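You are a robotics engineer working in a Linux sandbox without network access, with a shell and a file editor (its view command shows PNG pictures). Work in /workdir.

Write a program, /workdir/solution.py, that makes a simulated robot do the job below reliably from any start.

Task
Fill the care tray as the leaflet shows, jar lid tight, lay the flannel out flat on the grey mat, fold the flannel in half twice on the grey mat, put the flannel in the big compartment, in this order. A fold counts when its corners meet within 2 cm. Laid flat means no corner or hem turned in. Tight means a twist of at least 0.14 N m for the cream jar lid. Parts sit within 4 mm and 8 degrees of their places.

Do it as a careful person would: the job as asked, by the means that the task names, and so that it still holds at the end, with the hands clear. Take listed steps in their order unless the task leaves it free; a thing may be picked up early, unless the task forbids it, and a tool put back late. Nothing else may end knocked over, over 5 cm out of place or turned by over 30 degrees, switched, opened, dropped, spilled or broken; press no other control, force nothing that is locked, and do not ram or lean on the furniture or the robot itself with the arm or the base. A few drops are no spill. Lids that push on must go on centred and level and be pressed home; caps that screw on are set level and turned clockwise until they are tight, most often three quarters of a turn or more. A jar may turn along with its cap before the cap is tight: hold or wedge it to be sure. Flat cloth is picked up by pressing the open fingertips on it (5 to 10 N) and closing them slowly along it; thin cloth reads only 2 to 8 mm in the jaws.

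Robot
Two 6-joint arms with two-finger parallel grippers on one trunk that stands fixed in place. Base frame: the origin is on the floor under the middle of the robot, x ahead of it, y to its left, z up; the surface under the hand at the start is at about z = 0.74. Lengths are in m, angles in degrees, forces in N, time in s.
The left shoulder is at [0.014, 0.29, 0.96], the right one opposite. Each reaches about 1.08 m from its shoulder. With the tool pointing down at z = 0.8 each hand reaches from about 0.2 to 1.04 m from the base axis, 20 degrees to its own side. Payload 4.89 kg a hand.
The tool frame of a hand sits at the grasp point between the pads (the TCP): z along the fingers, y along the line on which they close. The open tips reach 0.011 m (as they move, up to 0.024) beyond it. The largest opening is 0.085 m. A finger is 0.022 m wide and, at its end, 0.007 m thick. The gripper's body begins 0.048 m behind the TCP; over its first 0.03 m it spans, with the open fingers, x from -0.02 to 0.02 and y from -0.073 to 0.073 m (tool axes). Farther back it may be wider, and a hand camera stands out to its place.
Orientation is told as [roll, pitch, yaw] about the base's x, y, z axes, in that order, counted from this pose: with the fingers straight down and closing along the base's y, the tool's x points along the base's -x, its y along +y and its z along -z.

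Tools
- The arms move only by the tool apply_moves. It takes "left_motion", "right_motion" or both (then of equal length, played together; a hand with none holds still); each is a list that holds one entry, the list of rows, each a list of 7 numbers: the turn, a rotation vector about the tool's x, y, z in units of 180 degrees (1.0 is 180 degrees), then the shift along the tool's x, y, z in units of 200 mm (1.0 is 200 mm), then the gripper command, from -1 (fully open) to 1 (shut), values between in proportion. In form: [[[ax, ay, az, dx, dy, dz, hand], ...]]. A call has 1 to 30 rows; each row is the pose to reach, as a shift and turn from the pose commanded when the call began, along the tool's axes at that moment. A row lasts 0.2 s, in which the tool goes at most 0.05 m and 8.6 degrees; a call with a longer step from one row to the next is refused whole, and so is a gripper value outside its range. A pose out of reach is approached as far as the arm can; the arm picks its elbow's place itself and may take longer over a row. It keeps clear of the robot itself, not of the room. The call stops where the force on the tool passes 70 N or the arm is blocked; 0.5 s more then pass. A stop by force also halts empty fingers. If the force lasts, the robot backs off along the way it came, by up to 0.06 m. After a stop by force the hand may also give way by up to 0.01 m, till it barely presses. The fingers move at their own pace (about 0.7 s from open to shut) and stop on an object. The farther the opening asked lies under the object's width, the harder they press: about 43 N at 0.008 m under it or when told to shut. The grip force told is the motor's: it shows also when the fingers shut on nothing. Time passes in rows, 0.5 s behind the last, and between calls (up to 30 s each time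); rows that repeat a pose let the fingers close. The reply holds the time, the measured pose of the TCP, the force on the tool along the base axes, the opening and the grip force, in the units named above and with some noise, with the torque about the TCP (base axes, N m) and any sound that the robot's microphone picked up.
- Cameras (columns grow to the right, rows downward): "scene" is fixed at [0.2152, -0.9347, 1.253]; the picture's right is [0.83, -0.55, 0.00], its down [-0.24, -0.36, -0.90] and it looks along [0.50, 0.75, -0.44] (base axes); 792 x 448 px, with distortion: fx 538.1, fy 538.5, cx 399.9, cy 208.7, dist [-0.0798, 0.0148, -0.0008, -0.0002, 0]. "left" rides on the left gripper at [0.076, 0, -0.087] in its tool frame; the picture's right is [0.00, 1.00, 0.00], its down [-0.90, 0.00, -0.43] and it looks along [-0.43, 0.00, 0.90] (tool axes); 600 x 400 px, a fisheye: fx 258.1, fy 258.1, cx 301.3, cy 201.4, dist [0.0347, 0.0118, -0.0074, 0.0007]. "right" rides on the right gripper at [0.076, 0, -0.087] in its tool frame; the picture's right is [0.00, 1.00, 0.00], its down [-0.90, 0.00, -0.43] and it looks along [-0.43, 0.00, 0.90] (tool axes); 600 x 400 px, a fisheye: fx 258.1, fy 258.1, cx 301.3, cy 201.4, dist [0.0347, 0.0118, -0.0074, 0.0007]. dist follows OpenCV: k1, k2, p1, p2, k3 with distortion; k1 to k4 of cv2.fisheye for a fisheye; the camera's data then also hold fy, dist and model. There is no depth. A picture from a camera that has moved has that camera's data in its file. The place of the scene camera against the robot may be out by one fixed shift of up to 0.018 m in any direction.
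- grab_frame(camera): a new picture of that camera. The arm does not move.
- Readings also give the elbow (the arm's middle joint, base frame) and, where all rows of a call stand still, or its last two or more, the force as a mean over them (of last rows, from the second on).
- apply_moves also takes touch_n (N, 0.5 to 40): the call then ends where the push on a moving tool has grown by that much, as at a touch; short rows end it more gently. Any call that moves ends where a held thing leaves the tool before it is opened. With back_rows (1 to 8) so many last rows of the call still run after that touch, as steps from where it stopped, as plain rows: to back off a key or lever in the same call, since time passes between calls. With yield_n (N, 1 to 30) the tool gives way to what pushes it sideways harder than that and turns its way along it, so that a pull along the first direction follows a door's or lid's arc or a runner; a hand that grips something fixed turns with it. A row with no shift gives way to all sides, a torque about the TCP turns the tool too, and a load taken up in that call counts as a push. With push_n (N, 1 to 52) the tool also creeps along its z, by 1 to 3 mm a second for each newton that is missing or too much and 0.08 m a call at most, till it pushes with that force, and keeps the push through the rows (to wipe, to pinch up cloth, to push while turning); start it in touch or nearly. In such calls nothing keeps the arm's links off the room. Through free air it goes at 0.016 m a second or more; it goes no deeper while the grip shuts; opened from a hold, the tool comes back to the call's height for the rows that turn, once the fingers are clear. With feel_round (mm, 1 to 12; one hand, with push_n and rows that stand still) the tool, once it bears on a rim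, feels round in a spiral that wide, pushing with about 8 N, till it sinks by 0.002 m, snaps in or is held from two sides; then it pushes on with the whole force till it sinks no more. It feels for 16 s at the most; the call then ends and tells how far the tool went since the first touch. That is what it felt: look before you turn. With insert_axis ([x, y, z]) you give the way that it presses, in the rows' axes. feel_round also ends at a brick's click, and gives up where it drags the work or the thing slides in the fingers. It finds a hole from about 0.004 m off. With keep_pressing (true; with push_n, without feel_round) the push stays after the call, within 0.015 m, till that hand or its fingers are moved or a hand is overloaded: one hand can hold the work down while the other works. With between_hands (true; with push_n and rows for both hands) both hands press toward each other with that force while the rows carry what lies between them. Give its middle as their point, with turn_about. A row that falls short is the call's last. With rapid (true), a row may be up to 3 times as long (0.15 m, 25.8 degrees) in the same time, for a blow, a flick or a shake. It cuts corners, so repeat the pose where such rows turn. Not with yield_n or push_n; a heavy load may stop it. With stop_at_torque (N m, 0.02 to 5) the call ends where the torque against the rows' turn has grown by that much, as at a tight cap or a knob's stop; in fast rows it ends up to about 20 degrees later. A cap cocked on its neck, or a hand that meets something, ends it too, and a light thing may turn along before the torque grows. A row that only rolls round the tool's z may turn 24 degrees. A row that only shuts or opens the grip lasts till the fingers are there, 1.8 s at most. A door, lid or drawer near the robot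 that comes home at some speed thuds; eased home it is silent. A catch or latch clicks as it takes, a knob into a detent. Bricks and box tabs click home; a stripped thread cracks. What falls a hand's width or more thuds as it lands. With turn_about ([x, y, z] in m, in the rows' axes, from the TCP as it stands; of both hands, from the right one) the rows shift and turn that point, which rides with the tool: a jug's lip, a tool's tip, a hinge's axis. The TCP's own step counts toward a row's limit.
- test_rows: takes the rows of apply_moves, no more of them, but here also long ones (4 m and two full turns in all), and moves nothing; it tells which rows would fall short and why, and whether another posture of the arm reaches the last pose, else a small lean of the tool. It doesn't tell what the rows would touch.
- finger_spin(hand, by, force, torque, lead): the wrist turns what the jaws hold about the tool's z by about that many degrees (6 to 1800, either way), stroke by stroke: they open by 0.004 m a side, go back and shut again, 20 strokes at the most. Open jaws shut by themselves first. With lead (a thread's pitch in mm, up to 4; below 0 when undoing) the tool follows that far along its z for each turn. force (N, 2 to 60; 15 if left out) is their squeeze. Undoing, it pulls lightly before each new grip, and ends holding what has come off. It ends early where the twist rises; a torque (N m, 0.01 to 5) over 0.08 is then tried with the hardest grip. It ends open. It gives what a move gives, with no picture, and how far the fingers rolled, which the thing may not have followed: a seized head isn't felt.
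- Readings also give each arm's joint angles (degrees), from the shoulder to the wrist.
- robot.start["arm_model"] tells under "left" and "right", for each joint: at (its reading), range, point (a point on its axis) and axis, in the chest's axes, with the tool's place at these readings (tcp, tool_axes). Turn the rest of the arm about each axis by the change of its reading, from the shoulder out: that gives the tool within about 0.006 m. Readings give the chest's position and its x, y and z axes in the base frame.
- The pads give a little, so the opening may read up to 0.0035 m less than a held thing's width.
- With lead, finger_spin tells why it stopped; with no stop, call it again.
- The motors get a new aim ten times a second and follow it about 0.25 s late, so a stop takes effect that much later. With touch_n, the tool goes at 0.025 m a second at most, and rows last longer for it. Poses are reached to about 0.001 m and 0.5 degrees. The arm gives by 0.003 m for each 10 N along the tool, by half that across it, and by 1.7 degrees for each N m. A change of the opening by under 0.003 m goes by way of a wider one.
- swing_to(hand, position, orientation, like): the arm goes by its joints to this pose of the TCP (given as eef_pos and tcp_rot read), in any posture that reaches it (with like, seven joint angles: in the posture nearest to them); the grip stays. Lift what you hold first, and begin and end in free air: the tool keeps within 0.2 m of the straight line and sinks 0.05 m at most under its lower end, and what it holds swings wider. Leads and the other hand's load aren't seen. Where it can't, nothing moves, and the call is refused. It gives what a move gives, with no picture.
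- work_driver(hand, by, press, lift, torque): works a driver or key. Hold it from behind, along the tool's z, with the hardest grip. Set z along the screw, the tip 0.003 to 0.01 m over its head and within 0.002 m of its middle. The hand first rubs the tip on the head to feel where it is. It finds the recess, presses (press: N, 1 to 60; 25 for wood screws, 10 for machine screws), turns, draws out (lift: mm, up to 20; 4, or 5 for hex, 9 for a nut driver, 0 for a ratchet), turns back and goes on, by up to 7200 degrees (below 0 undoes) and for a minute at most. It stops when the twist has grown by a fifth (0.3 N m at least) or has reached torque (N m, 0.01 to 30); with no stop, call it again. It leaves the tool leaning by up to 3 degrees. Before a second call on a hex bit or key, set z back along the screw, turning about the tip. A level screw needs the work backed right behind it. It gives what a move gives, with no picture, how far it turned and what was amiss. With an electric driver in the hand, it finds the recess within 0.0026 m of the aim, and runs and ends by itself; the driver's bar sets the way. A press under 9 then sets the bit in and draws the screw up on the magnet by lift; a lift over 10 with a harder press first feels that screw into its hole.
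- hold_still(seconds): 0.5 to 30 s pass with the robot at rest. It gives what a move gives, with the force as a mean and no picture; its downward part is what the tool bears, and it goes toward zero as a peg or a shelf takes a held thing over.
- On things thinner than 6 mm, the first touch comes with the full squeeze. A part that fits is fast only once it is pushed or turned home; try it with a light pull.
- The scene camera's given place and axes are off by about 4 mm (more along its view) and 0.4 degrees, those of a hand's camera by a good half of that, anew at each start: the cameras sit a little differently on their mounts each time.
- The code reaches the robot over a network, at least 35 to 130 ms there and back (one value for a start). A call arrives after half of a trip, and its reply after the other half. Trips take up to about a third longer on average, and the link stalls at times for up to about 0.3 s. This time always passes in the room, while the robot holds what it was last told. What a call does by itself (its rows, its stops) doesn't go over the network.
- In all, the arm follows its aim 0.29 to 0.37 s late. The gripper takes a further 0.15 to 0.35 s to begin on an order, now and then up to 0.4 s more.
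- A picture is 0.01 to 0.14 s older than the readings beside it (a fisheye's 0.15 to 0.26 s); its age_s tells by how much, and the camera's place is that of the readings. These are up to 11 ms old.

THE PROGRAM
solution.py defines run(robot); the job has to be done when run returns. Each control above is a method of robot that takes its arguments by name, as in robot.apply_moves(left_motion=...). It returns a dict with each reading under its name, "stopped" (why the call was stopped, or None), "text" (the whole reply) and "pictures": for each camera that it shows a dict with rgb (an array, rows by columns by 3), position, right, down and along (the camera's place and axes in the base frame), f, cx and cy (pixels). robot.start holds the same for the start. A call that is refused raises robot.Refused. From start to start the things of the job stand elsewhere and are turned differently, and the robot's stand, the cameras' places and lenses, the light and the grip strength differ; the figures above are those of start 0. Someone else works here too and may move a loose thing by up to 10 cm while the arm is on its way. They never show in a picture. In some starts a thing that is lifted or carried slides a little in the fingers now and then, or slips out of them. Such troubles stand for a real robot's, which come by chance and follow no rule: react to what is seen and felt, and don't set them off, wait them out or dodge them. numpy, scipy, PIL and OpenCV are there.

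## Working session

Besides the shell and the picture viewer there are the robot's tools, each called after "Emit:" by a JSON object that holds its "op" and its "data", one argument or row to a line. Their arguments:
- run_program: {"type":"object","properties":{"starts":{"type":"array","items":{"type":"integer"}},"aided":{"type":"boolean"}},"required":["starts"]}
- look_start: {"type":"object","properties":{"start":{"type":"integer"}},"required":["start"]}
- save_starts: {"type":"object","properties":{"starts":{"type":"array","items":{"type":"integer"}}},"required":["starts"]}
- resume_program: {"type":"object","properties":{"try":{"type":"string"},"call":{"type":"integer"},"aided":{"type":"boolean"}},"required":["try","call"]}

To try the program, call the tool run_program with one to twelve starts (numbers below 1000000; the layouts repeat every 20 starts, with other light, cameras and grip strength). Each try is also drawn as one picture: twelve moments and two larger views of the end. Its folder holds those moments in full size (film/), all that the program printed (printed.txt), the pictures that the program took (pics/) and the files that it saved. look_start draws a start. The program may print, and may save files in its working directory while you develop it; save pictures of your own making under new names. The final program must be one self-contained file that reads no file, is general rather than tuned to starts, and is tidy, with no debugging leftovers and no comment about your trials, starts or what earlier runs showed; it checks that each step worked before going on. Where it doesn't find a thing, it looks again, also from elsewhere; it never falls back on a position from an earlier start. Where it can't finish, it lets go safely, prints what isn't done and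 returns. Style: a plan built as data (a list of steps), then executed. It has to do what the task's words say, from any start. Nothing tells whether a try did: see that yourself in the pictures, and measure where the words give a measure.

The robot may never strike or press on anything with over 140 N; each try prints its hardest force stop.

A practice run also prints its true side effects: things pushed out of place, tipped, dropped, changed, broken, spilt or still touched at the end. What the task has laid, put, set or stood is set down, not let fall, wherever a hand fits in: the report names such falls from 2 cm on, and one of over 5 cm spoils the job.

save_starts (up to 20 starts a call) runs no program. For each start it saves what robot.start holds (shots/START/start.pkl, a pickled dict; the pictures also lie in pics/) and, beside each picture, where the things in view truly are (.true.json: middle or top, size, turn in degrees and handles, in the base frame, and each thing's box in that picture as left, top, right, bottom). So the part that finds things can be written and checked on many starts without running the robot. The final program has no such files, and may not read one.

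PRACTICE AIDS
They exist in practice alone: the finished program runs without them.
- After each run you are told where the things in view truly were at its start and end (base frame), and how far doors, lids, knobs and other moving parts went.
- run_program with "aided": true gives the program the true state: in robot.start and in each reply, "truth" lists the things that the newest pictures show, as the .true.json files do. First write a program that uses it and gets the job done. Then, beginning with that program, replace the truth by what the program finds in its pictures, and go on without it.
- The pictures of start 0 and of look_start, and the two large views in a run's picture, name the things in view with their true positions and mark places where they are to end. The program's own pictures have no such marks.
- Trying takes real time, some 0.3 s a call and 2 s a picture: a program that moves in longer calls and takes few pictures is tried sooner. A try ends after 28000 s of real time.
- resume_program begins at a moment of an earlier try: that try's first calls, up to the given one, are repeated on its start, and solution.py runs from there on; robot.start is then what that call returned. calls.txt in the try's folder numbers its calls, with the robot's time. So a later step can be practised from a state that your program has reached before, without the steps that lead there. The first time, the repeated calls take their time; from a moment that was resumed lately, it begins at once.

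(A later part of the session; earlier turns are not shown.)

```bash
cd /workdir && sed -n 340,660p src/e_cloth.py; cat dev/t6.py dev/t10.py dev/mock.py /tmp/m.py dev/mk
```

```text
        others = [hand for hand in HANDS if hand != holder]
        try:
            arms.move(**{hand: [max(arms.opening[hand], 0.03)] for hand in others})
            if attempt:
                away = unit(arms.pose("left").xy - arms.pose("right").xy)
                arms.move(0.02, **{hand: [arms.pose(hand).shifted(at(0.03 * SIDE[hand] * away, 0.03))] for hand in HANDS})
            job.park(*others)
            if holder:
                draw_out(job, holder)
            return
        except Blocked as blocked:
            log("BLOCKED AGAIN", blocked)
    raise Trouble("the hands cannot get clear")


# ---------------------------------------------------------------- laying the flannel flat

def drag_out(job, tip, bite):
    """Hangs the flannel from one tip and draws it out; a deep bite takes only the upper of two layers."""
    hand = hand_for(job, tip.xy)
    job.park(*(other for other in HANDS if other != hand))
    pinch(job, {hand: Nip(tip.xy + bite * tip.inward, across(tip.inward), 0.034)})
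    draw_out(job, hand)


def spread(job, cloth, tips, neat):
    """Lifts the flannel by two tips, pulls it taut between them and draws it out over the mat.

    A neat spread takes a clean hem just inside its corners, lays it down the way it lay and smooths the pleats out.
    Gives the two places at which it let go.
    """
    left, right = sorted(tips, key=lambda tip: -tip.xy[1])
    along = unit(left.xy - right.xy)
    inward = across(along) * np.sign(across(along) @ (cloth.middle - left.xy))
    nips = {}
    for hand, tip in zip(HANDS, (left, right)):
        sideways = -SIDE[hand] * along
        side_hem = cloth.edge_at(tip.xy + 0.02 * sideways + 0.013 * inward, sideways)
        hem = cloth.edge_at(side_hem + 0.024 * sideways, inward)
        nips[hand] = (Nip(hem + 0.013 * inward, sideways, 0.032, 0.5) if neat
                      else Nip(tip.xy + 0.018 * tip.inward, across(tip.inward), 0.034))
    line = Line(job, nips)
    way = heading(180 if neat and inward[0] > 0 else 0)
    lane = job.mat.xy + (0, 0.005 if neat else 0.04)
    if way[0] < 0:
        back, ahead = 0.16, 0.135
    else:
        back, ahead = min(0.26 if neat else 0.33, lane[0] - 0.35), 0.1 if neat else 0.115
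    start, end, length = lane - back * way, lane + ahead * way, back + ahead
    ramp = [(0.0, 0.258), (length - 0.255, 0.228)] if neat else [(0.0, 0.28), (length - 0.17, 0.155)]
    high = ramp[0][1] + (0.03 if neat else 0.05)
    line.span -= 0.008
    line.move(0.04, *(line.at(line.middle + share ** 1.5 * (start - line.middle), 0.035 + share * (high - 0.035),
                              (1 - share ** 2) * line.turn) for share in np.linspace(0, 1, 5)))
    line.pull_taut(start, high)
    line.span -= 0.006
    line.move(0.03, *(line.at(start + distance * way, height) for distance, height in ramp),
              line.at(end - 0.05 * way, 0.03), line.at(end, 0.004))
    log("SPREAD", neat, way[0], line.span, 0)
    places = [job.arms.pose(hand).xy for hand in HANDS]
    if neat:
        unpinch(job, nips, neat)
    else:
        let_go(job, HANDS)
    return places


def within_grasp(job, hand, xy):
    """Whether a hand gets down there, clear of the tray and of the leaflet behind the mat."""
    return (job.room_beside_tray(xy) > 0.035 and xy[0] < job.mat.p[0] + MAT_SIZE[0] / 2 + 0.005
            and np.linalg.norm(xy - job.arms.shoulder[hand][:2]) < 0.97)


def best_pair(job, cloth, shunned, held):
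    """The two tips that are most likely the ends of one hem, and how far they are from looking so."""
    best = (np.inf, None)
    for a in cloth.tips:
        for b in cloth.tips:
            length = np.linalg.norm(a.xy - b.xy)
            along = unit(a.xy - b.xy)
            if not (0.78 * CLOTH < length < 1.25 * CLOTH and along[1] > 0.6
                    and within_grasp(job, "left", a.xy) and within_grasp(job, "right", b.xy)):
                continue
            side = (cloth.points - a.xy) @ across(along)
            beyond = min((side > 0.005).mean(), (side < -0.005).mean())
            cost = abs(length - CLOTH) / 0.02 + beyond / 0.04 + max(0, abs(along[0]) - 0.5)
            cost += sum(max(0, abs(tip.angle - 90) - 8) / 25 + min(tip.rough, 30) / 25 + 2 * shunned(tip) for tip in (a, b))
            cost += 3 * (bool(held) and np.linalg.norm(np.subtract(held, (a.xy, b.xy)), axis=1).max() < 0.065)
            if cost < best[0]:
                best = (cost, (a, b))
    return best


def best_tip(job, cloth, shunned, angle):
    """The tip within grasp that is nearest to that angle; where there is none, a spot that is clear of the tray's walls."""
    tips = [tip for tip in cloth.tips if within_grasp(job, hand_for(job, tip.xy), tip.xy)]
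    if tips:
        return min(tips, key=lambda tip: abs(tip.angle - angle) + 40 * shunned(tip) + 40 * (tip.xy[1] > job.mat.p[1] + 0.15))
    depth = cv2.distanceTransform(cloth.mask, cv2.DIST_L2, 3)[cloth.mask > 0] * cloth.chart.cell
    local = job.tray.inverse().carry(np.c_[cloth.points, np.zeros(len(depth))])[:, :2] - COMPARTMENT[:2]
    room = np.maximum(job.room_beside_tray(cloth.points), (COMPARTMENT_SIZE / 2 - np.abs(local)).min(1))
    return Tip(cloth.points[np.minimum(depth, room - 0.015).argmax()] - 0.016 * heading(0), 180, heading(0), 0)


def spread_out(job, cloth):
    """Whether the whole square shows, all of it on the mat."""
    box, size = cloth.box(job.mat.yaw)
    corners = job.mat.inverse().carry(np.c_[cloth.corners(box.yaw), np.zeros(4)])[:, :2]
    return cloth.share > 0.96 and size.min() > CLOTH - 0.014 and (np.abs(corners) < MAT_SIZE / 2 - 0.003).all()


def smooth_corners(job, cloth, lenient):
    """Irons the flannel square along its diagonals; tells whether it then lies flat."""
    before = np.inf
    for attempt in range(6):
        corners, flaws = cloth.flaws(job.mat.yaw)
        square = corners + flaws
        diagonals = np.linalg.norm(square[2:] - square[:2], axis=1)
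        short = diagonals.max() - diagonals
        sides = np.linalg.norm(square - np.roll(square, 1, 0), axis=1)
        outward = np.array([unit(corner - cloth.middle) for corner in corners])
        flaws -= outward * np.minimum((flaws * outward).sum(1, keepdims=True), 0)
        sizes = np.linalg.norm(flaws, axis=1)
        blunt = cloth.blunt(job.mat.yaw)
        log("flat?", cloth.share, cloth.box(job.mat.yaw)[1], sizes, blunt, "short", short, "sides", sides)
        if sizes.max() > 0.03 or not spread_out(job, cloth):
            break
        poor = sizes > 0.013 if lenient else (sizes > 0.007) | blunt
        whole = cloth.share > 1.0 and sides.min() > CLOTH - 0.003
        if attempt and whole and not poor.any() and short.max() < 0.004 + 0.001 * attempt:
            return True
        amiss = sizes[poor].sum() + 0.01 * (blunt & poor).sum() + 2 * max(CLOTH - 0.003 - sides.min(), 0) + 0.004 * (not whole)
        if amiss > max(before - 0.004, 0):
            break
        ways = [unit(flaw + 0.006 * out) for flaw, out in zip(flaws, outward)]
        show(job, cloth, "iron" + ",".join("%d%s" % (1e3 * size, "b" * int(r)) for size, r in zip(sizes, blunt)) + "k%d" % (1e3 * (short[0] - short[1])))
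        for k in np.argsort(short):
            ends = dict(zip(HANDS, (1, 3) if k else (2, 0)))
            if not attempt or not whole or poor[k::2].any() or short[k] > 0.004:
                iron(job, {hand: (corners[end] - 0.02 * outward[end], ways[end]) for hand, end in ends.items()},
                     min(0.004 + short[k], 0.017))
        before = amiss or np.inf
        cloth = see_cloth(job, cloth.middle)
    return False


def lay_flat(job):
    """Works the flannel out, round by round, until the whole square lies smooth on the mat."""
    middle = job.mat.xy + (0, 0.26) if job.cloth is None else job.cloth.middle
    missed, held, shares, neat_spreads = [], [], [], 0

    def shunned(tip):
        return sum(np.linalg.norm(tip.xy - xy) < 0.015 for xy in missed)

    for attempt in range(P["rounds"]):
        if job.arms.readings["clock"] > P["until"]:
            break
        cloth = see_cloth(job, middle)
        tips = []
        try:
            if (neat_spreads or not attempt) and spread_out(job, cloth) and smooth_corners(job, cloth, attempt > 12):
                return show(job, job.cloth, "FLAT")
            cloth = job.cloth
            shares = [*shares, cloth.share] if cloth.share < 0.8 else []
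            stalled = len(shares) > 3 and max(shares[-3:]) < max(shares[:-3]) + 0.06
            cost, tips = best_pair(job, cloth, shunned, held)
            tucked = spread_out(job, cloth) and cloth.blunt(job.mat.yaw).any()
            if cloth.share > 0.9 and neat_spreads > (0 if tucked else 1):
                tips, neat_spreads = cloth.corner_tips(job.mat.yaw)[:2], 0
                show(job, cloth, "flip", tips)
                held = spread(job, cloth, tips, False)
            elif cost > 9 or cloth.share < 0.3 or stalled:
                tips, neat_spreads = [best_tip(job, cloth, shunned, 90 * stalled)], 0
                shares = [] if stalled else shares
                show(job, cloth, "%.1f" % cost, tips)
                held = drag_out(job, *tips, 0.036 if stalled else 0.016)
            else:
                neat = cloth.share > (0.55 if all(abs(tip.angle - 90) < 20 for tip in tips) else 0.8)
                neat_spreads = neat_spreads + 1 if neat else 0
                show(job, cloth, "%.1f" % cost, tips)
                held = spread(job, cloth, tips, neat)
            missed = []
        except Trouble as trouble:
            log("MISSED", trouble)
            STORY.append("x" + str(trouble)[-12:])
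            missed += [tip.xy for tip in tips]
            put_cloth_down(job)
        middle = job.mat.xy - (0.03, -0.03)
    raise Trouble("the flannel does not lie flat")


# ---------------------------------------------------------------- folding the flannel

SPINE = 20                  # the bearing at which the first fold is laid: both arms can work on it there


def hang_in_half(job, line, turn, way, end, end_height, roll=0.0):
    """Lifts the cloth by a line, so that it hangs in half, and lays it down so; the leading half ends underneath.

    It comes down on a shallow slope, which drags the hems back instead of tucking them under.
    """
    high, start = CLOTH / 2 + 0.017, end - 0.21 * way
    line.move(0.02, *(line.at(line.middle + share * (start - line.middle), high, line.turn + share * (turn - line.turn))
                      for share in np.linspace(0, 1, 8)))
    log("HANG", job.arms.width("left"), job.arms.width("right"))
    line.move(0.015, line.at(start + 0.005 * way, 0.126, turn, roll=roll), line.at(start + 0.09 * way, 0.08, turn, roll=roll),
              line.at(end - 0.04 * way, 0.027, turn, 20 * way), line.at(end, end_height, turn, 20 * way))
    let_go(job, HANDS, 0.015 * way)
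    return see_cloth(job, end - 0.06 * way, 0.28)


def fold_once(job):
    """Folds the square by the middles of its side hems."""
    cloth = see_cloth(job, job.cloth.middle, 0.33)
    box, _ = cloth.box(job.mat.yaw)
    forward, left = box.R[:2, 0], box.R[:2, 1]
    corners, flaws = cloth.flaws(box.yaw)
    near_right, near_left, far_left, far_right = corners + flaws / 2
    nips = {}
    for hand, far, near in (("left", far_left, near_left), ("right", far_right, near_right)):
        inward = -SIDE[hand] * left
        nips[hand] = Nip(cloth.edge_at((far + near) / 2, inward) + 0.014 * inward, forward, 0.034)
    way = heading(SPINE - 90)
    cloth = hang_in_half(job, Line(job, nips), SPINE - 90, way, job.mat.xy + (-0.01, 0) + 0.062 * way, 0.007)
    show(job, cloth, "fold1")
    excess = cloth.extent(SPINE) - (CLOTH, CLOTH / 2)
    if (excess > (0.016, 0.011)).any() or cloth.share < 0.5:
        open_strip(job)
        raise Trouble("the first fold is not neat")


def open_strip(job):
    """Undoes the first fold: spreads the flannel by the corners of the upper layer."""
    if job.arms.readings["clock"] > P["until"]: return
    spread(job, job.cloth, job.cloth.corner_tips(SPINE)[1:3], True)


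def open_square(job, forward):
    """Undoes both folds: draws the flannel out by the corner of the top layer."""
    if job.arms.readings["clock"] > P["until"]: return
    drag_out(job, job.cloth.corner_tips(forward)[2], 0.04)


def fold_again(job):
    """Folds the strip by its middle. At the open side the left hand slides the upper layer back to get at the lower one."""
    cloth = job.cloth
    box, _ = cloth.box(SPINE)
    along, left = box.R[:2, 0], box.R[:2, 1]
    middle = box.xy + P["aoff"] * along
    hem = cloth.edge_at(middle, -left)
    nips = {"left": Nip(hem - (P["d0"] + P["drag"]) * left, along, 0.034, tipping=P["ltilt"] * left, slide=P["drag"]),
            "right": Nip(cloth.edge_at(middle, left) + 0.012 * left, along, 0.034, tipping=-15 * left)}
    line = Line(job, nips)
    line.move(0.02, line.at(line.middle, 0.045, line.turn))
    view = job.view("left")
    below = np.array([[at(hem + a * along - b * left, MAT_TOP + 0.002) for a in np.linspace(-0.008, 0.008, 9)] for b in np.linspace(0.008, 0.03, 9)])
    share = is_cloth(view.sample(view.project(below))).mean()
    glance(view, below, "under%.2f" % share)
    if share > 0.15:
        line.move(0.01, line.at(line.middle, 0.008, line.turn))
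        unpinch(job, nips)
        see_cloth(job, box.xy, 0.28)
        open_strip(job)
        raise Trouble("the lower layer was not caught")
    cloth = hang_in_half(job, line, box.yaw, -along, job.mat.xy - 0.1 * along, 0.014, P["roll"])
    show(job, cloth, "fold2")
    log("EXTENT", cloth.extent(SPINE))
    if cloth.extent(SPINE).max() > P["extent"]:
        open_square(job, SPINE)
        raise Trouble("the second fold is not neat")


def stow(job):
    """Carries the folded flannel by its spine and draws it over the tray's wall into the big compartment."""
    arms, cloth = job.arms, job.cloth
    job.park("left")
    find_tray_again(job)
    for attempt in range(4):
        box, _ = cloth.box(SPINE)
        inward = box.R[:2, 0]
        spine = cloth.edge_at(box.xy + (0, 0.012, -0.012, 0)[attempt] * across(inward), inward)
        nips = {"right": Nip(spine + (P["inner"] - 0.005) / 2 * inward, inward, P["inner"] + 0.005, P["sweep"], -8 * inward, SPINE - 90)}
        pinch(job, nips)
        log("HANG", 0.0, arms.width("right"))
        if 0.0028 < arms.width("right") < 0.0055 or attempt == 3:
            break
        unpinch(job, nips)
        cloth = see_cloth(job, box.xy, 0.28)
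        show(job, cloth, "fold2")
    yaw = wrap(job.tray.yaw, 90)
    way, middle = heading(yaw - 90), job.tray.carry(COMPARTMENT)[:2]
    wall, rim = middle - way * TRAY_SIZE[0] / 2, job.tray.p[2] + RIM

    def past_wall(distance, height, lean=0):
        return fingertips_at(arms, "right", at(wall + distance * way, rim + height), leant(lean * way) @ yawed(yaw) @ DOWN)

    here = arms.pose("right")
    arms.go("right", upright(here.xy + 0.02 * inward, 0.84, here.yaw), upright(here.xy + 0.05 * inward, 0.92, here.yaw),
            past_wall(-0.05, 0.125), step=0.025)
    arms.go("right", past_wall(-0.04, 0.095), past_wall(0.0, 0.095), past_wall(0.04, 0.08, P["stilt"] / 2), past_wall(0.072, 0.044, P["stilt"]),
            past_wall(0.108, 0.01, P["stilt"]), past_wall(0.14, COMPARTMENT_FLOOR - RIM + 0.011, P["stilt"]), step=0.012)
    if not holding_cloth(job, "right"):
        raise Trouble("the flannel slipped out of the fingers")
    let_go(job, ["right"])
    cloth = see_cloth(job, middle, 0.28)
    show(job, cloth, "stowed")
    for k in P["ops"]:
        box, _ = cloth.box(yaw + 90)
        along, left = box.R[:2, 0], box.R[:2, 1]
        if k == "L":
            stroke(job, {"right": Nip(box.xy + 0.035 * along - 0.026 * left, left, 0.045)}, {"right": np.zeros(2)}, 0.04)
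        else:
            stroke(job, {"right": Nip(box.xy + 0.013 * along + 0.047 * left, along, 0.012, yaw=yaw)}, {"right": 0.007 * along}, 0.04)
        cloth = see_cloth(job, middle, 0.28)
        log("OP", k, cloth.extent(yaw + 90))
        show(job, cloth, "stowed")
def run(robot):
    robot = Spy(robot); job = Job(Arms(robot)); n = start_number()
    try:
        find_mat(job); log('mat', job.mat.p, job.mat.yaw, job.mount_error['left'])
        find_tray(job); clear_mat(job); log('tray', job.tray.p, job.tray.yaw, job.mount_error['right'])
        P['until'] = 430; P['ops'] = 'LA' if n % 2 else 'AL'
        while job.arms.readings['clock'] < P['until']:
            log("CYCLE")
            try:
                lay_flat(job); fold_once(job); fold_again(job); stow(job); break
            except Trouble as e:
                log('TROUBLE', e); STORY.append('TROUBLE %s' % e); put_cloth_down(job)
    except Trouble as e: print('TROUBLE', e); log('TROUBLE', e)
def run(robot):
    robot = Spy(robot); job = Job(Arms(robot)); n = start_number()
    try:
        find_mat(job); log('mat', job.mat.p, job.mat.yaw, job.mount_error['left'])
        find_tray(job); note_places(job)
        for part in PARTS[:5]: seat_part(job, part)
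        screw_lid(job)
        clear_mat(job)
        job.look("right", job.tray.xy, 0.3); job.park("right")
        for part in PARTS: log('END', part.name, err(job, part, seat_of(job, part)))
    except Trouble as e: print('TROUBLE', e); log('FAILED', e)
import sys, os, glob, pickle; sys.path.insert(0, '/workdir'); sys.path.insert(0, '/workdir/dev')
os.makedirs('/tmp/mock_start20', exist_ok=True); os.chdir('/tmp/mock_start20')
from solution import *
import solution, truth as T
class Mock:
    class Refused(Exception): pass
    def __init__(s):
        s.start = dict(T.start(0)); s.r = {k: v for k, v in s.start.items() if k not in ('pictures', 'truth')}; s.truth = {}; s.n = 0; s.pic = None
    def apply_moves(s, **kw):
        for h in HANDS:
            if h + '_motion' in kw:
                rows = np.array(kw[h + '_motion'][0]); assert 1 <= len(rows) <= 30, len(rows)
                o = Pose(np.array(s.r[h + '_eef_pos']), Rotation.from_euler('xyz', s.r[h + '_tcp_rot'], degrees=True).as_matrix() @ DOWN); prev = o
                for r in rows:
                    p = o @ Pose(r[3:6] * 0.2, turned(r[:3] * np.pi)); assert np.linalg.norm(p.p - prev.p) <= 0.05 and angle_between(p.R, prev.R) <= 8.6 and abs(r[6]) <= 1; prev = p
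                s.r[h + '_eef_pos'] = p.p; s.r[h + '_tcp_rot'] = Rotation.from_matrix(p.R @ DOWN).as_euler('xyz', degrees=True); s.r[h + '_width'] = max(0.002, (1 - r[6]) / 2 * OPEN)
                if VERB: print(h[0], len(rows), np.round(p.p, 3), np.round(s.r[h + '_tcp_rot']), round(s.r[h + '_width'], 3), {k: v for k, v in kw.items() if 'motion' not in k} or '')
        return dict(s.r, stopped=None, text='')
    def grab_frame(s, camera): return {'pictures': {camera: s.pic}}
VERB = False
def setup(run='026_start20'):
    m = Mock(); job = Job(Arms(m)); job.mat = Pose(np.array([0.628, 0.045, MAT_TOP]), np.eye(3)); job.tray = Pose(np.array([0.859, -0.38, TABLE]), yawed(-175))
    return m, job
def cloth_of(f):
    v = load_view(f); return spot_cloth([v], np.array([0.62, 0.05]), 0.3)
exec(open('/workdir/dev/mock.py').read())
m, job = setup()
L = [l.split() for l in open('/workdir/runs/032_start82/log.txt') if l.startswith('SHOW')]
cl = [spot_cloth([load_view('/workdir/runs/032_start82/p%03d.pkl' % int(w[1]))], np.array([0.72, 0.05 + 0.2 * (k == 0)]), 0.3) for k, w in enumerate(L[:7])]
job.mat = Pose(np.array([0.728, 0.045, MAT_TOP]), np.eye(3))
solution.see_cloth = lambda *a: job.cloth; solution.show = lambda *a: None; solution.find_tray_again = lambda *a: None
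VERB = False; m.pic = pickle.load(open("/workdir/runs/032_start82/p%03d.pkl" % int(L[3][1]), "rb"))["pic"]
drag_out(job, best_tip(job, cl[0], lambda t: 0, 0), 0.016); print('--')
c, tips = best_pair(job, cl[1], lambda t: 0, None); spread(job, cl[1], tips, False); print('--')
VERB = False
c, tips = best_pair(job, cl[2], lambda t: 0, None); spread(job, cl[2], tips, True); spread(job, cl[3], cl[3].corner_tips(0)[:2], False); P['ops']='LA'; print(cl[3].blunt(0))
job.cloth = cl[3]; print(smooth_corners(job, cl[3], False))
job.cloth = cl[5]; stow(job); print('ok')
for f, k in ((fold_once, 3), (fold_again, 4)):
    job.cloth = cl[k]; solution.see_cloth = lambda *a: cl[k + (f is fold_again)]
    try: f(job); print('ok')
    except Trouble as e: print(e)

P['rounds']=4; job.cloth=cl[3]; solution.see_cloth = lambda *a: job.cloth
try: lay_flat(job)
except Trouble as e: print(e)
print(STORY)
#!/bin/sh
cd /workdir; cat src/*.py dev/devlib.py dev/$1.py > solution.py; python3 -c "import solution"
```

```bash
cd /workdir; nproc; free -g
```

```text
2
               total        used        free      shared  buff/cache   available
Mem:               3           0           3           0           0           3
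Swap:              0           0           0
```

```bash
cd /workdir && cat dev/an7.py dev/an8.py dev/story.py; grep -n "else Nip(tip" -B3 -A1 dev/e_cloth_053.py; for s in 029_start47 029_start41; do tail -n 12 runs/$s/log.txt | grep '^#' | tail -n 2 | cut -c1-80; done; ls runs | grep 029
```

```text
import sys, os; sys.path.insert(0,'/workdir/dev')
from corners import *
# usage: an7.py TAG RUNS  silhouette features against the true gap
out=[]
for r in sys.argv[2:]:
  for d in sorted(glob.glob(f'/workdir/runs/{r}_start*')):
    last=None
    for l in open(d+'/log.txt'):
        w=l.split()
        if w and w[0]=='SHOW':
            if w[2]==sys.argv[1] and last!=w[2]:
                f=d+'/p%03d.pkl'%int(w[1])
                try: v=load_view(f,logged(d,'mat')[1])
                except Exception: continue
                if v.hand=='right': v=load_view(f,logged(d,'tray')[1])
                T=np.array(v.truth['flannel']['own_corners']); m=np.array(v.truth['flannel']['centre'][:2])
                D=np.sort(np.linalg.norm(T[:,None]-T[None],axis=-1)[np.triu_indices(4,1)]); D2=np.sort(np.linalg.norm((T[:,None]-T[None])[...,:2],axis=-1)[np.triu_indices(4,1)])
                k=1 if w[2]=='fold1' else -1
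                c=spot_cloth([v],m,0.3,MAT_TOP+(0.003 if w[2]=='fold1' else 0.006 if w[2]=='fold2' else 0.011))
                if c is None or D[k]>0.06: continue
                box,size=c.box(20 if w[2]!='stowed' else 0); loc=(c.outline-box.xy)@box.R[:2,:2]; ext=np.ptp(loc,axis=0)
                rect=np.sort(cv2.minAreaRect(c.outline.astype(np.float32)*1000)[1])
                corners,flaws=c.flaws(box.yaw); sq=corners+flaws; sides=np.linalg.norm(sq-np.roll(sq,-1,0),axis=1)
                out.append((D[k],'%s gap %2d xy %2d share %.3f box %s ext %s rect %s sides %s flaws %s'%(d[14:].replace('_start',':').ljust(8),D[k]*1e3,D2[k]*1e3,c.share,np.round(size*1e3).astype(int),np.round(ext*1e3).astype(int),np.round(rect).astype(int),np.round(sides*1e3).astype(int),np.round(np.linalg.norm(flaws,axis=1)*1e3).astype(int))))
            last=w[2]
for _,t in sorted(out): print(t)
import sys, os; sys.path.insert(0,'/workdir/dev')
from corners import *
rows=[]
for run in sys.argv[1:]:
  for d in sorted(glob.glob(f'/workdir/runs/{run}_start*')):
    for l in open(d+'/log.txt'):
        w=l.split()
        if w and w[0]=='SHOW' and w[2].startswith(('iron','FLAT')):
            mat,me=logged(d,'mat'); v=load_view(d+'/p%03d.pkl'%int(w[1]),me)
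            if v.hand=='right': continue
            cl=spot_cloth([v],mat.xy,0.3); T=np.array(v.truth['flannel']['own_corners']); box,size=cl.box(0); C,F=cl.flaws(0); out=[]
            for k,c in enumerate(C):
                o=heading(box.yaw+(-135,135,45,-45)[k]); j=np.linalg.norm(T[:,:2]-c,axis=1).argmin(); t=T[j]
                depth=(c-cl.points)@o
                b=(depth<0.008).sum()*cl.chart.cell**2/0.016-0.004     # mean half-width excess
                ins=(c-t[:2])@o
                out.append('k%d in%3.0f z%2.0f b%4.1f f%4.1f'%(j,ins*1e3,(t[2]-.743)*1e3,b*1e3,np.linalg.norm(F[k])*1e3)); rows.append((ins*1e3,(t[2]-.743)*1e3,b*1e3,np.linalg.norm(F[k])*1e3,j))
            if w[2]=='FLAT': print(d[14:],w[2][:4],' | '.join(out))
R=np.array(rows); np.save('/tmp/an8.npy',R)
for name,m in (('clean',(R[:,0]<3.5)&(R[:,1]<5)),('flap',(R[:,0]>=3.5)&(R[:,1]<5)),('raised',R[:,1]>=5)):
    print(name,m.sum(),np.bincount(R[m,4].astype(int)),'b',np.round(np.percentile(R[m,2],[0,5,25,50,75,95,99,100]),1),'f',np.round(np.percentile(R[m,3],[0,5,25,50,75,95,100]),1))
import sys,re,glob
for d in sorted(glob.glob(f'/workdir/runs/{sys.argv[1]}_start*')):
    out=[]
    for l in open(d+'/log.txt'):
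        w=l.split()
        if not w: continue
        if w[0]=='SHOW':
            if w[2] in('FLAT','fold1','fold2','stowed'): out.append('['+' '.join(w[2:w.index('FL')] if 'FL' in w else w[2:])+']')
            else: out.append(w[3][1:].lstrip('0')+'('+w[2]+')')
        elif w[0]=='SPREAD': out[-1]+=('N' if w[1]=='True' else 'R')+('+' if float(w[2])>0 else '-')+('T' if len(w)>4 and float(w[4]) else '')+('F' if len(w)>5 and w[5]=='True' else '')
        elif w[0]=='MISSED': out[-1]+='x'+('slip' if 'left the tool' in l or 'slipped' in l else 'short' if 'short' in l else '' if 'not caught' in l else l[7:30])
        elif w[0]=='BLOCKED': out[-1]+='!slip' if 'left the tool' in l else '!force' if '70 N' in l else '!short' if 'fell short' in l else '!'+l[8:40]
        elif w[0] in('TROUBLE','CYCLE'): out.append('\n    '+l.strip()[:60])
        elif w[0]=='AGAIN' and "'" in l: out.append('again:'+''.join(x[0] for x in eval(l[6:])))
        elif w[0]=='HANG': out.append('w%.1f,%.1f'%(float(w[1])*1e3,float(w[2])*1e3))
        elif w[0]=='LOC': out.append(l[10:].strip().replace(' ',''))
    print(d[-2:],' '.join(out))
367-        sideways = -SIDE[hand] * along
368-        side_hem = cloth.edge_at(tip.xy + 0.02 * sideways + 0.013 * inward, sideways)
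369-        hem = cloth.edge_at(side_hem + 0.024 * sideways, inward)
370:        nips[hand] = Nip(hem + 0.013 * inward, sideways, 0.032, 0.5) if neat else Nip(tip.xy + 0.016 * tip.inward, inward, 0.034)
371-    line = Line(job, nips)
#738 apply t=1243  r [0.7178, -0.1488, 0.9526] [-0.4, 0.2, 0.2] F[0.5, 0.5, 0.3]
#739 pic right FL [[0.725, 0.353, 0.742], [0.824, 0.304, 0.741], [0.917, 0.271, 
029_start40
029_start42
029_start44
029_start45
029_start47
029_start49
029_start51
029_start53
029_start55
029_start56
029_start57
029_start59tail: cannot open 'runs/029_start41/log.txt' for reading: No such file or directory
```

```bash
cd /workdir && python3 dev/an7.py fold2 052 053 054 2>&1 | cut -c1-170; echo; python3 dev/an7.py stowed 052 053 054 2>&1 | cut -c1-170
```

```text
053:89   gap 12 xy 11 share 0.271 box [136 132] ext [141 137] rect [136 141] sides [134 134 130 137] flaws [3 4 1 1]
052:83   gap 13 xy 12 share 0.269 box [135 133] ext [139 136] rect [136 139] sides [130 135 136 135] flaws [4 3 3 1]
054:106  gap 13 xy 13 share 0.264 box [133 134] ext [137 138] rect [137 139] sides [133 138 135 127] flaws [4 7 4 4]
053:96   gap 13 xy 12 share 0.271 box [137 134] ext [140 137] rect [136 140] sides [133 136 135 137] flaws [8 4 1 8]
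052:99   gap 14 xy 13 share 0.268 box [136 134] ext [139 138] rect [138 139] sides [128 134 140 138] flaws [ 3  2  7 13]
052:117  gap 14 xy 13 share 0.273 box [137 134] ext [140 136] rect [136 140] sides [133 137 134 136] flaws [4 3 2 9]
052:81   gap 14 xy 14 share 0.268 box [136 132] ext [139 134] rect [135 138] sides [133 136 131 136] flaws [7 4 3 1]
053:82   gap 15 xy  9 share 0.271 box [135 134] ext [140 136] rect [136 140] sides [133 133 134 137] flaws [3 3 2 2]
053:80   gap 15 xy 15 share 0.274 box [135 135] ext [140 140] rect [139 140] sides [130 135 140 135] flaws [2 3 5 3]
054:113  gap 16 xy 16 share 0.267 box [133 136] ext [140 140] rect [140 140] sides [133 131 138 135] flaws [5 8 9 6]
053:88   gap 16 xy 16 share 0.273 box [137 134] ext [144 138] rect [138 144] sides [129 142 138 132] flaws [ 5  9 10  3]
054:111  gap 16 xy 16 share 0.280 box [140 135] ext [145 139] rect [139 144] sides [132 143 138 137] flaws [ 5 10  2  6]
054:115  gap 17 xy 14 share 0.271 box [135 133] ext [142 137] rect [137 142] sides [132 137 134 135] flaws [4 7 0 5]
052:84   gap 17 xy 14 share 0.270 box [137 133] ext [139 138] rect [138 139] sides [131 139 136 135] flaws [9 5 3 0]
053:86   gap 18 xy 18 share 0.272 box [136 133] ext [139 136] rect [136 139] sides [132 136 134 136] flaws [2 5 3 2]
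054:109  gap 19 xy 18 share 0.276 box [138 133] ext [143 138] rect [137 143] sides [132 138 134 137] flaws [3 4 1 1]
053:85   gap 19 xy 19 share 0.275 box [137 134] ext [143 138] rect [139 142] sides [130 136 138 138] flaws [7 5 3 1]
053:98   gap 20 xy 13 share 0.270 box [136 133] ext [140 135] rect [135 139] sides [132 133 134 137] flaws [5 1 2 2]
053:92   gap 20 xy 20 share 0.270 box [135 133] ext [142 136] rect [135 142] sides [132 132 134 139] flaws [9 4 5 3]
054:104  gap 24 xy 24 share 0.281 box [143 134] ext [153 137] rect [137 153] sides [132 156 137 129] flaws [ 9 10  9  0]
054:116  gap 24 xy 15 share 0.269 box [136 132] ext [139 138] rect [138 139] sides [129 136 134 136] flaws [5 5 2 3]
054:100  gap 28 xy 27 share 0.279 box [140 134] ext [149 141] rect [140 149] sides [130 144 139 136] flaws [ 8  3 14  6]
054:104  gap 29 xy 28 share 0.273 box [137 134] ext [140 136] rect [136 140] sides [134 134 134 139] flaws [ 2  4  1 12]
054:107  gap 29 xy 29 share 0.287 box [143 137] ext [150 143] rect [143 149] sides [131 153 143 134] flaws [ 5 10 19  3]
052:105  gap 30 xy 30 share 0.275 box [135 138] ext [144 144] rect [143 144] sides [130 142 146 128] flaws [ 3  2 14  6]
052:87   gap 31 xy 29 share 0.279 box [137 137] ext [140 152] rect [140 152] sides [125 136 151 140] flaws [ 4  4 10 15]
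052:102  gap 33 xy 33 share 0.283 box [143 134] ext [153 138] rect [137 153] sides [130 152 139 137] flaws [ 6  7 16  4]
052:114  gap 45 xy 45 share 0.269 box [143 129] ext [150 133] rect [132 150] sides [132 150 126 138] flaws [11 15  7 10]

053:80   gap  9 xy  8 share 0.277 box [135 136] ext [139 141] rect [139 141] sides [134 138 139 132] flaws [3 2 1 2]
052:81   gap 10 xy  7 share 0.273 box [135 135] ext [137 141] rect [137 141] sides [134 133 137 137] flaws [4 2 2 8]
053:89   gap 14 xy 13 share 0.262 box [132 132] ext [135 140] rect [135 140] sides [136 132 127 133] flaws [8 1 1 7]
054:104  gap 15 xy 15 share 0.259 box [135 130] ext [142 134] rect [134 142] sides [131 142 131 123] flaws [ 4 10  3  4]
052:99   gap 17 xy 16 share 0.272 box [134 136] ext [136 138] rect [136 138] sides [140 137 135 130] flaws [4 6 7 1]
053:96   gap 18 xy 16 share 0.272 box [134 136] ext [137 140] rect [137 140] sides [137 133 136 134] flaws [4 2 1 9]
053:86   gap 18 xy 17 share 0.262 box [133 132] ext [136 136] rect [136 136] sides [133 134 130 132] flaws [8 1 1 8]
054:109  gap 19 xy 17 share 0.271 box [134 136] ext [138 143] rect [138 143] sides [136 138 134 130] flaws [5 5 3 4]
052:84   gap 22 xy 16 share 0.271 box [137 133] ext [145 140] rect [139 145] sides [131 145 134 130] flaws [8 9 4 9]
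052:83   gap 23 xy 21 share 0.277 box [135 137] ext [139 148] rect [138 148] sides [146 139 131 132] flaws [11 12  4  4]
052:105  gap 23 xy 23 share 0.276 box [141 134] ext [143 140] rect [140 143] sides [139 147 130 133] flaws [ 9 16  5  5]
052:114  gap 25 xy 24 share 0.268 box [133 136] ext [137 148] rect [137 148] sides [147 142 129 123] flaws [13 14  1  3]
053:82   gap 26 xy 24 share 0.260 box [134 130] ext [139 140] rect [139 139] sides [123 140 137 128] flaws [9 4 2 5]
052:87   gap 26 xy 26 share 0.287 box [142 138] ext [151 145] rect [145 150] sides [129 151 148 135] flaws [ 4  3 22  7]
053:98   gap 28 xy 23 share 0.269 box [140 128] ext [145 136] rect [136 145] sides [128 144 127 135] flaws [3 5 4 8]
052:102  gap 31 xy 31 share 0.287 box [139 142] ext [141 155] rect [141 155] sides [145 138 139 140] flaws [17 13  4 12]
```

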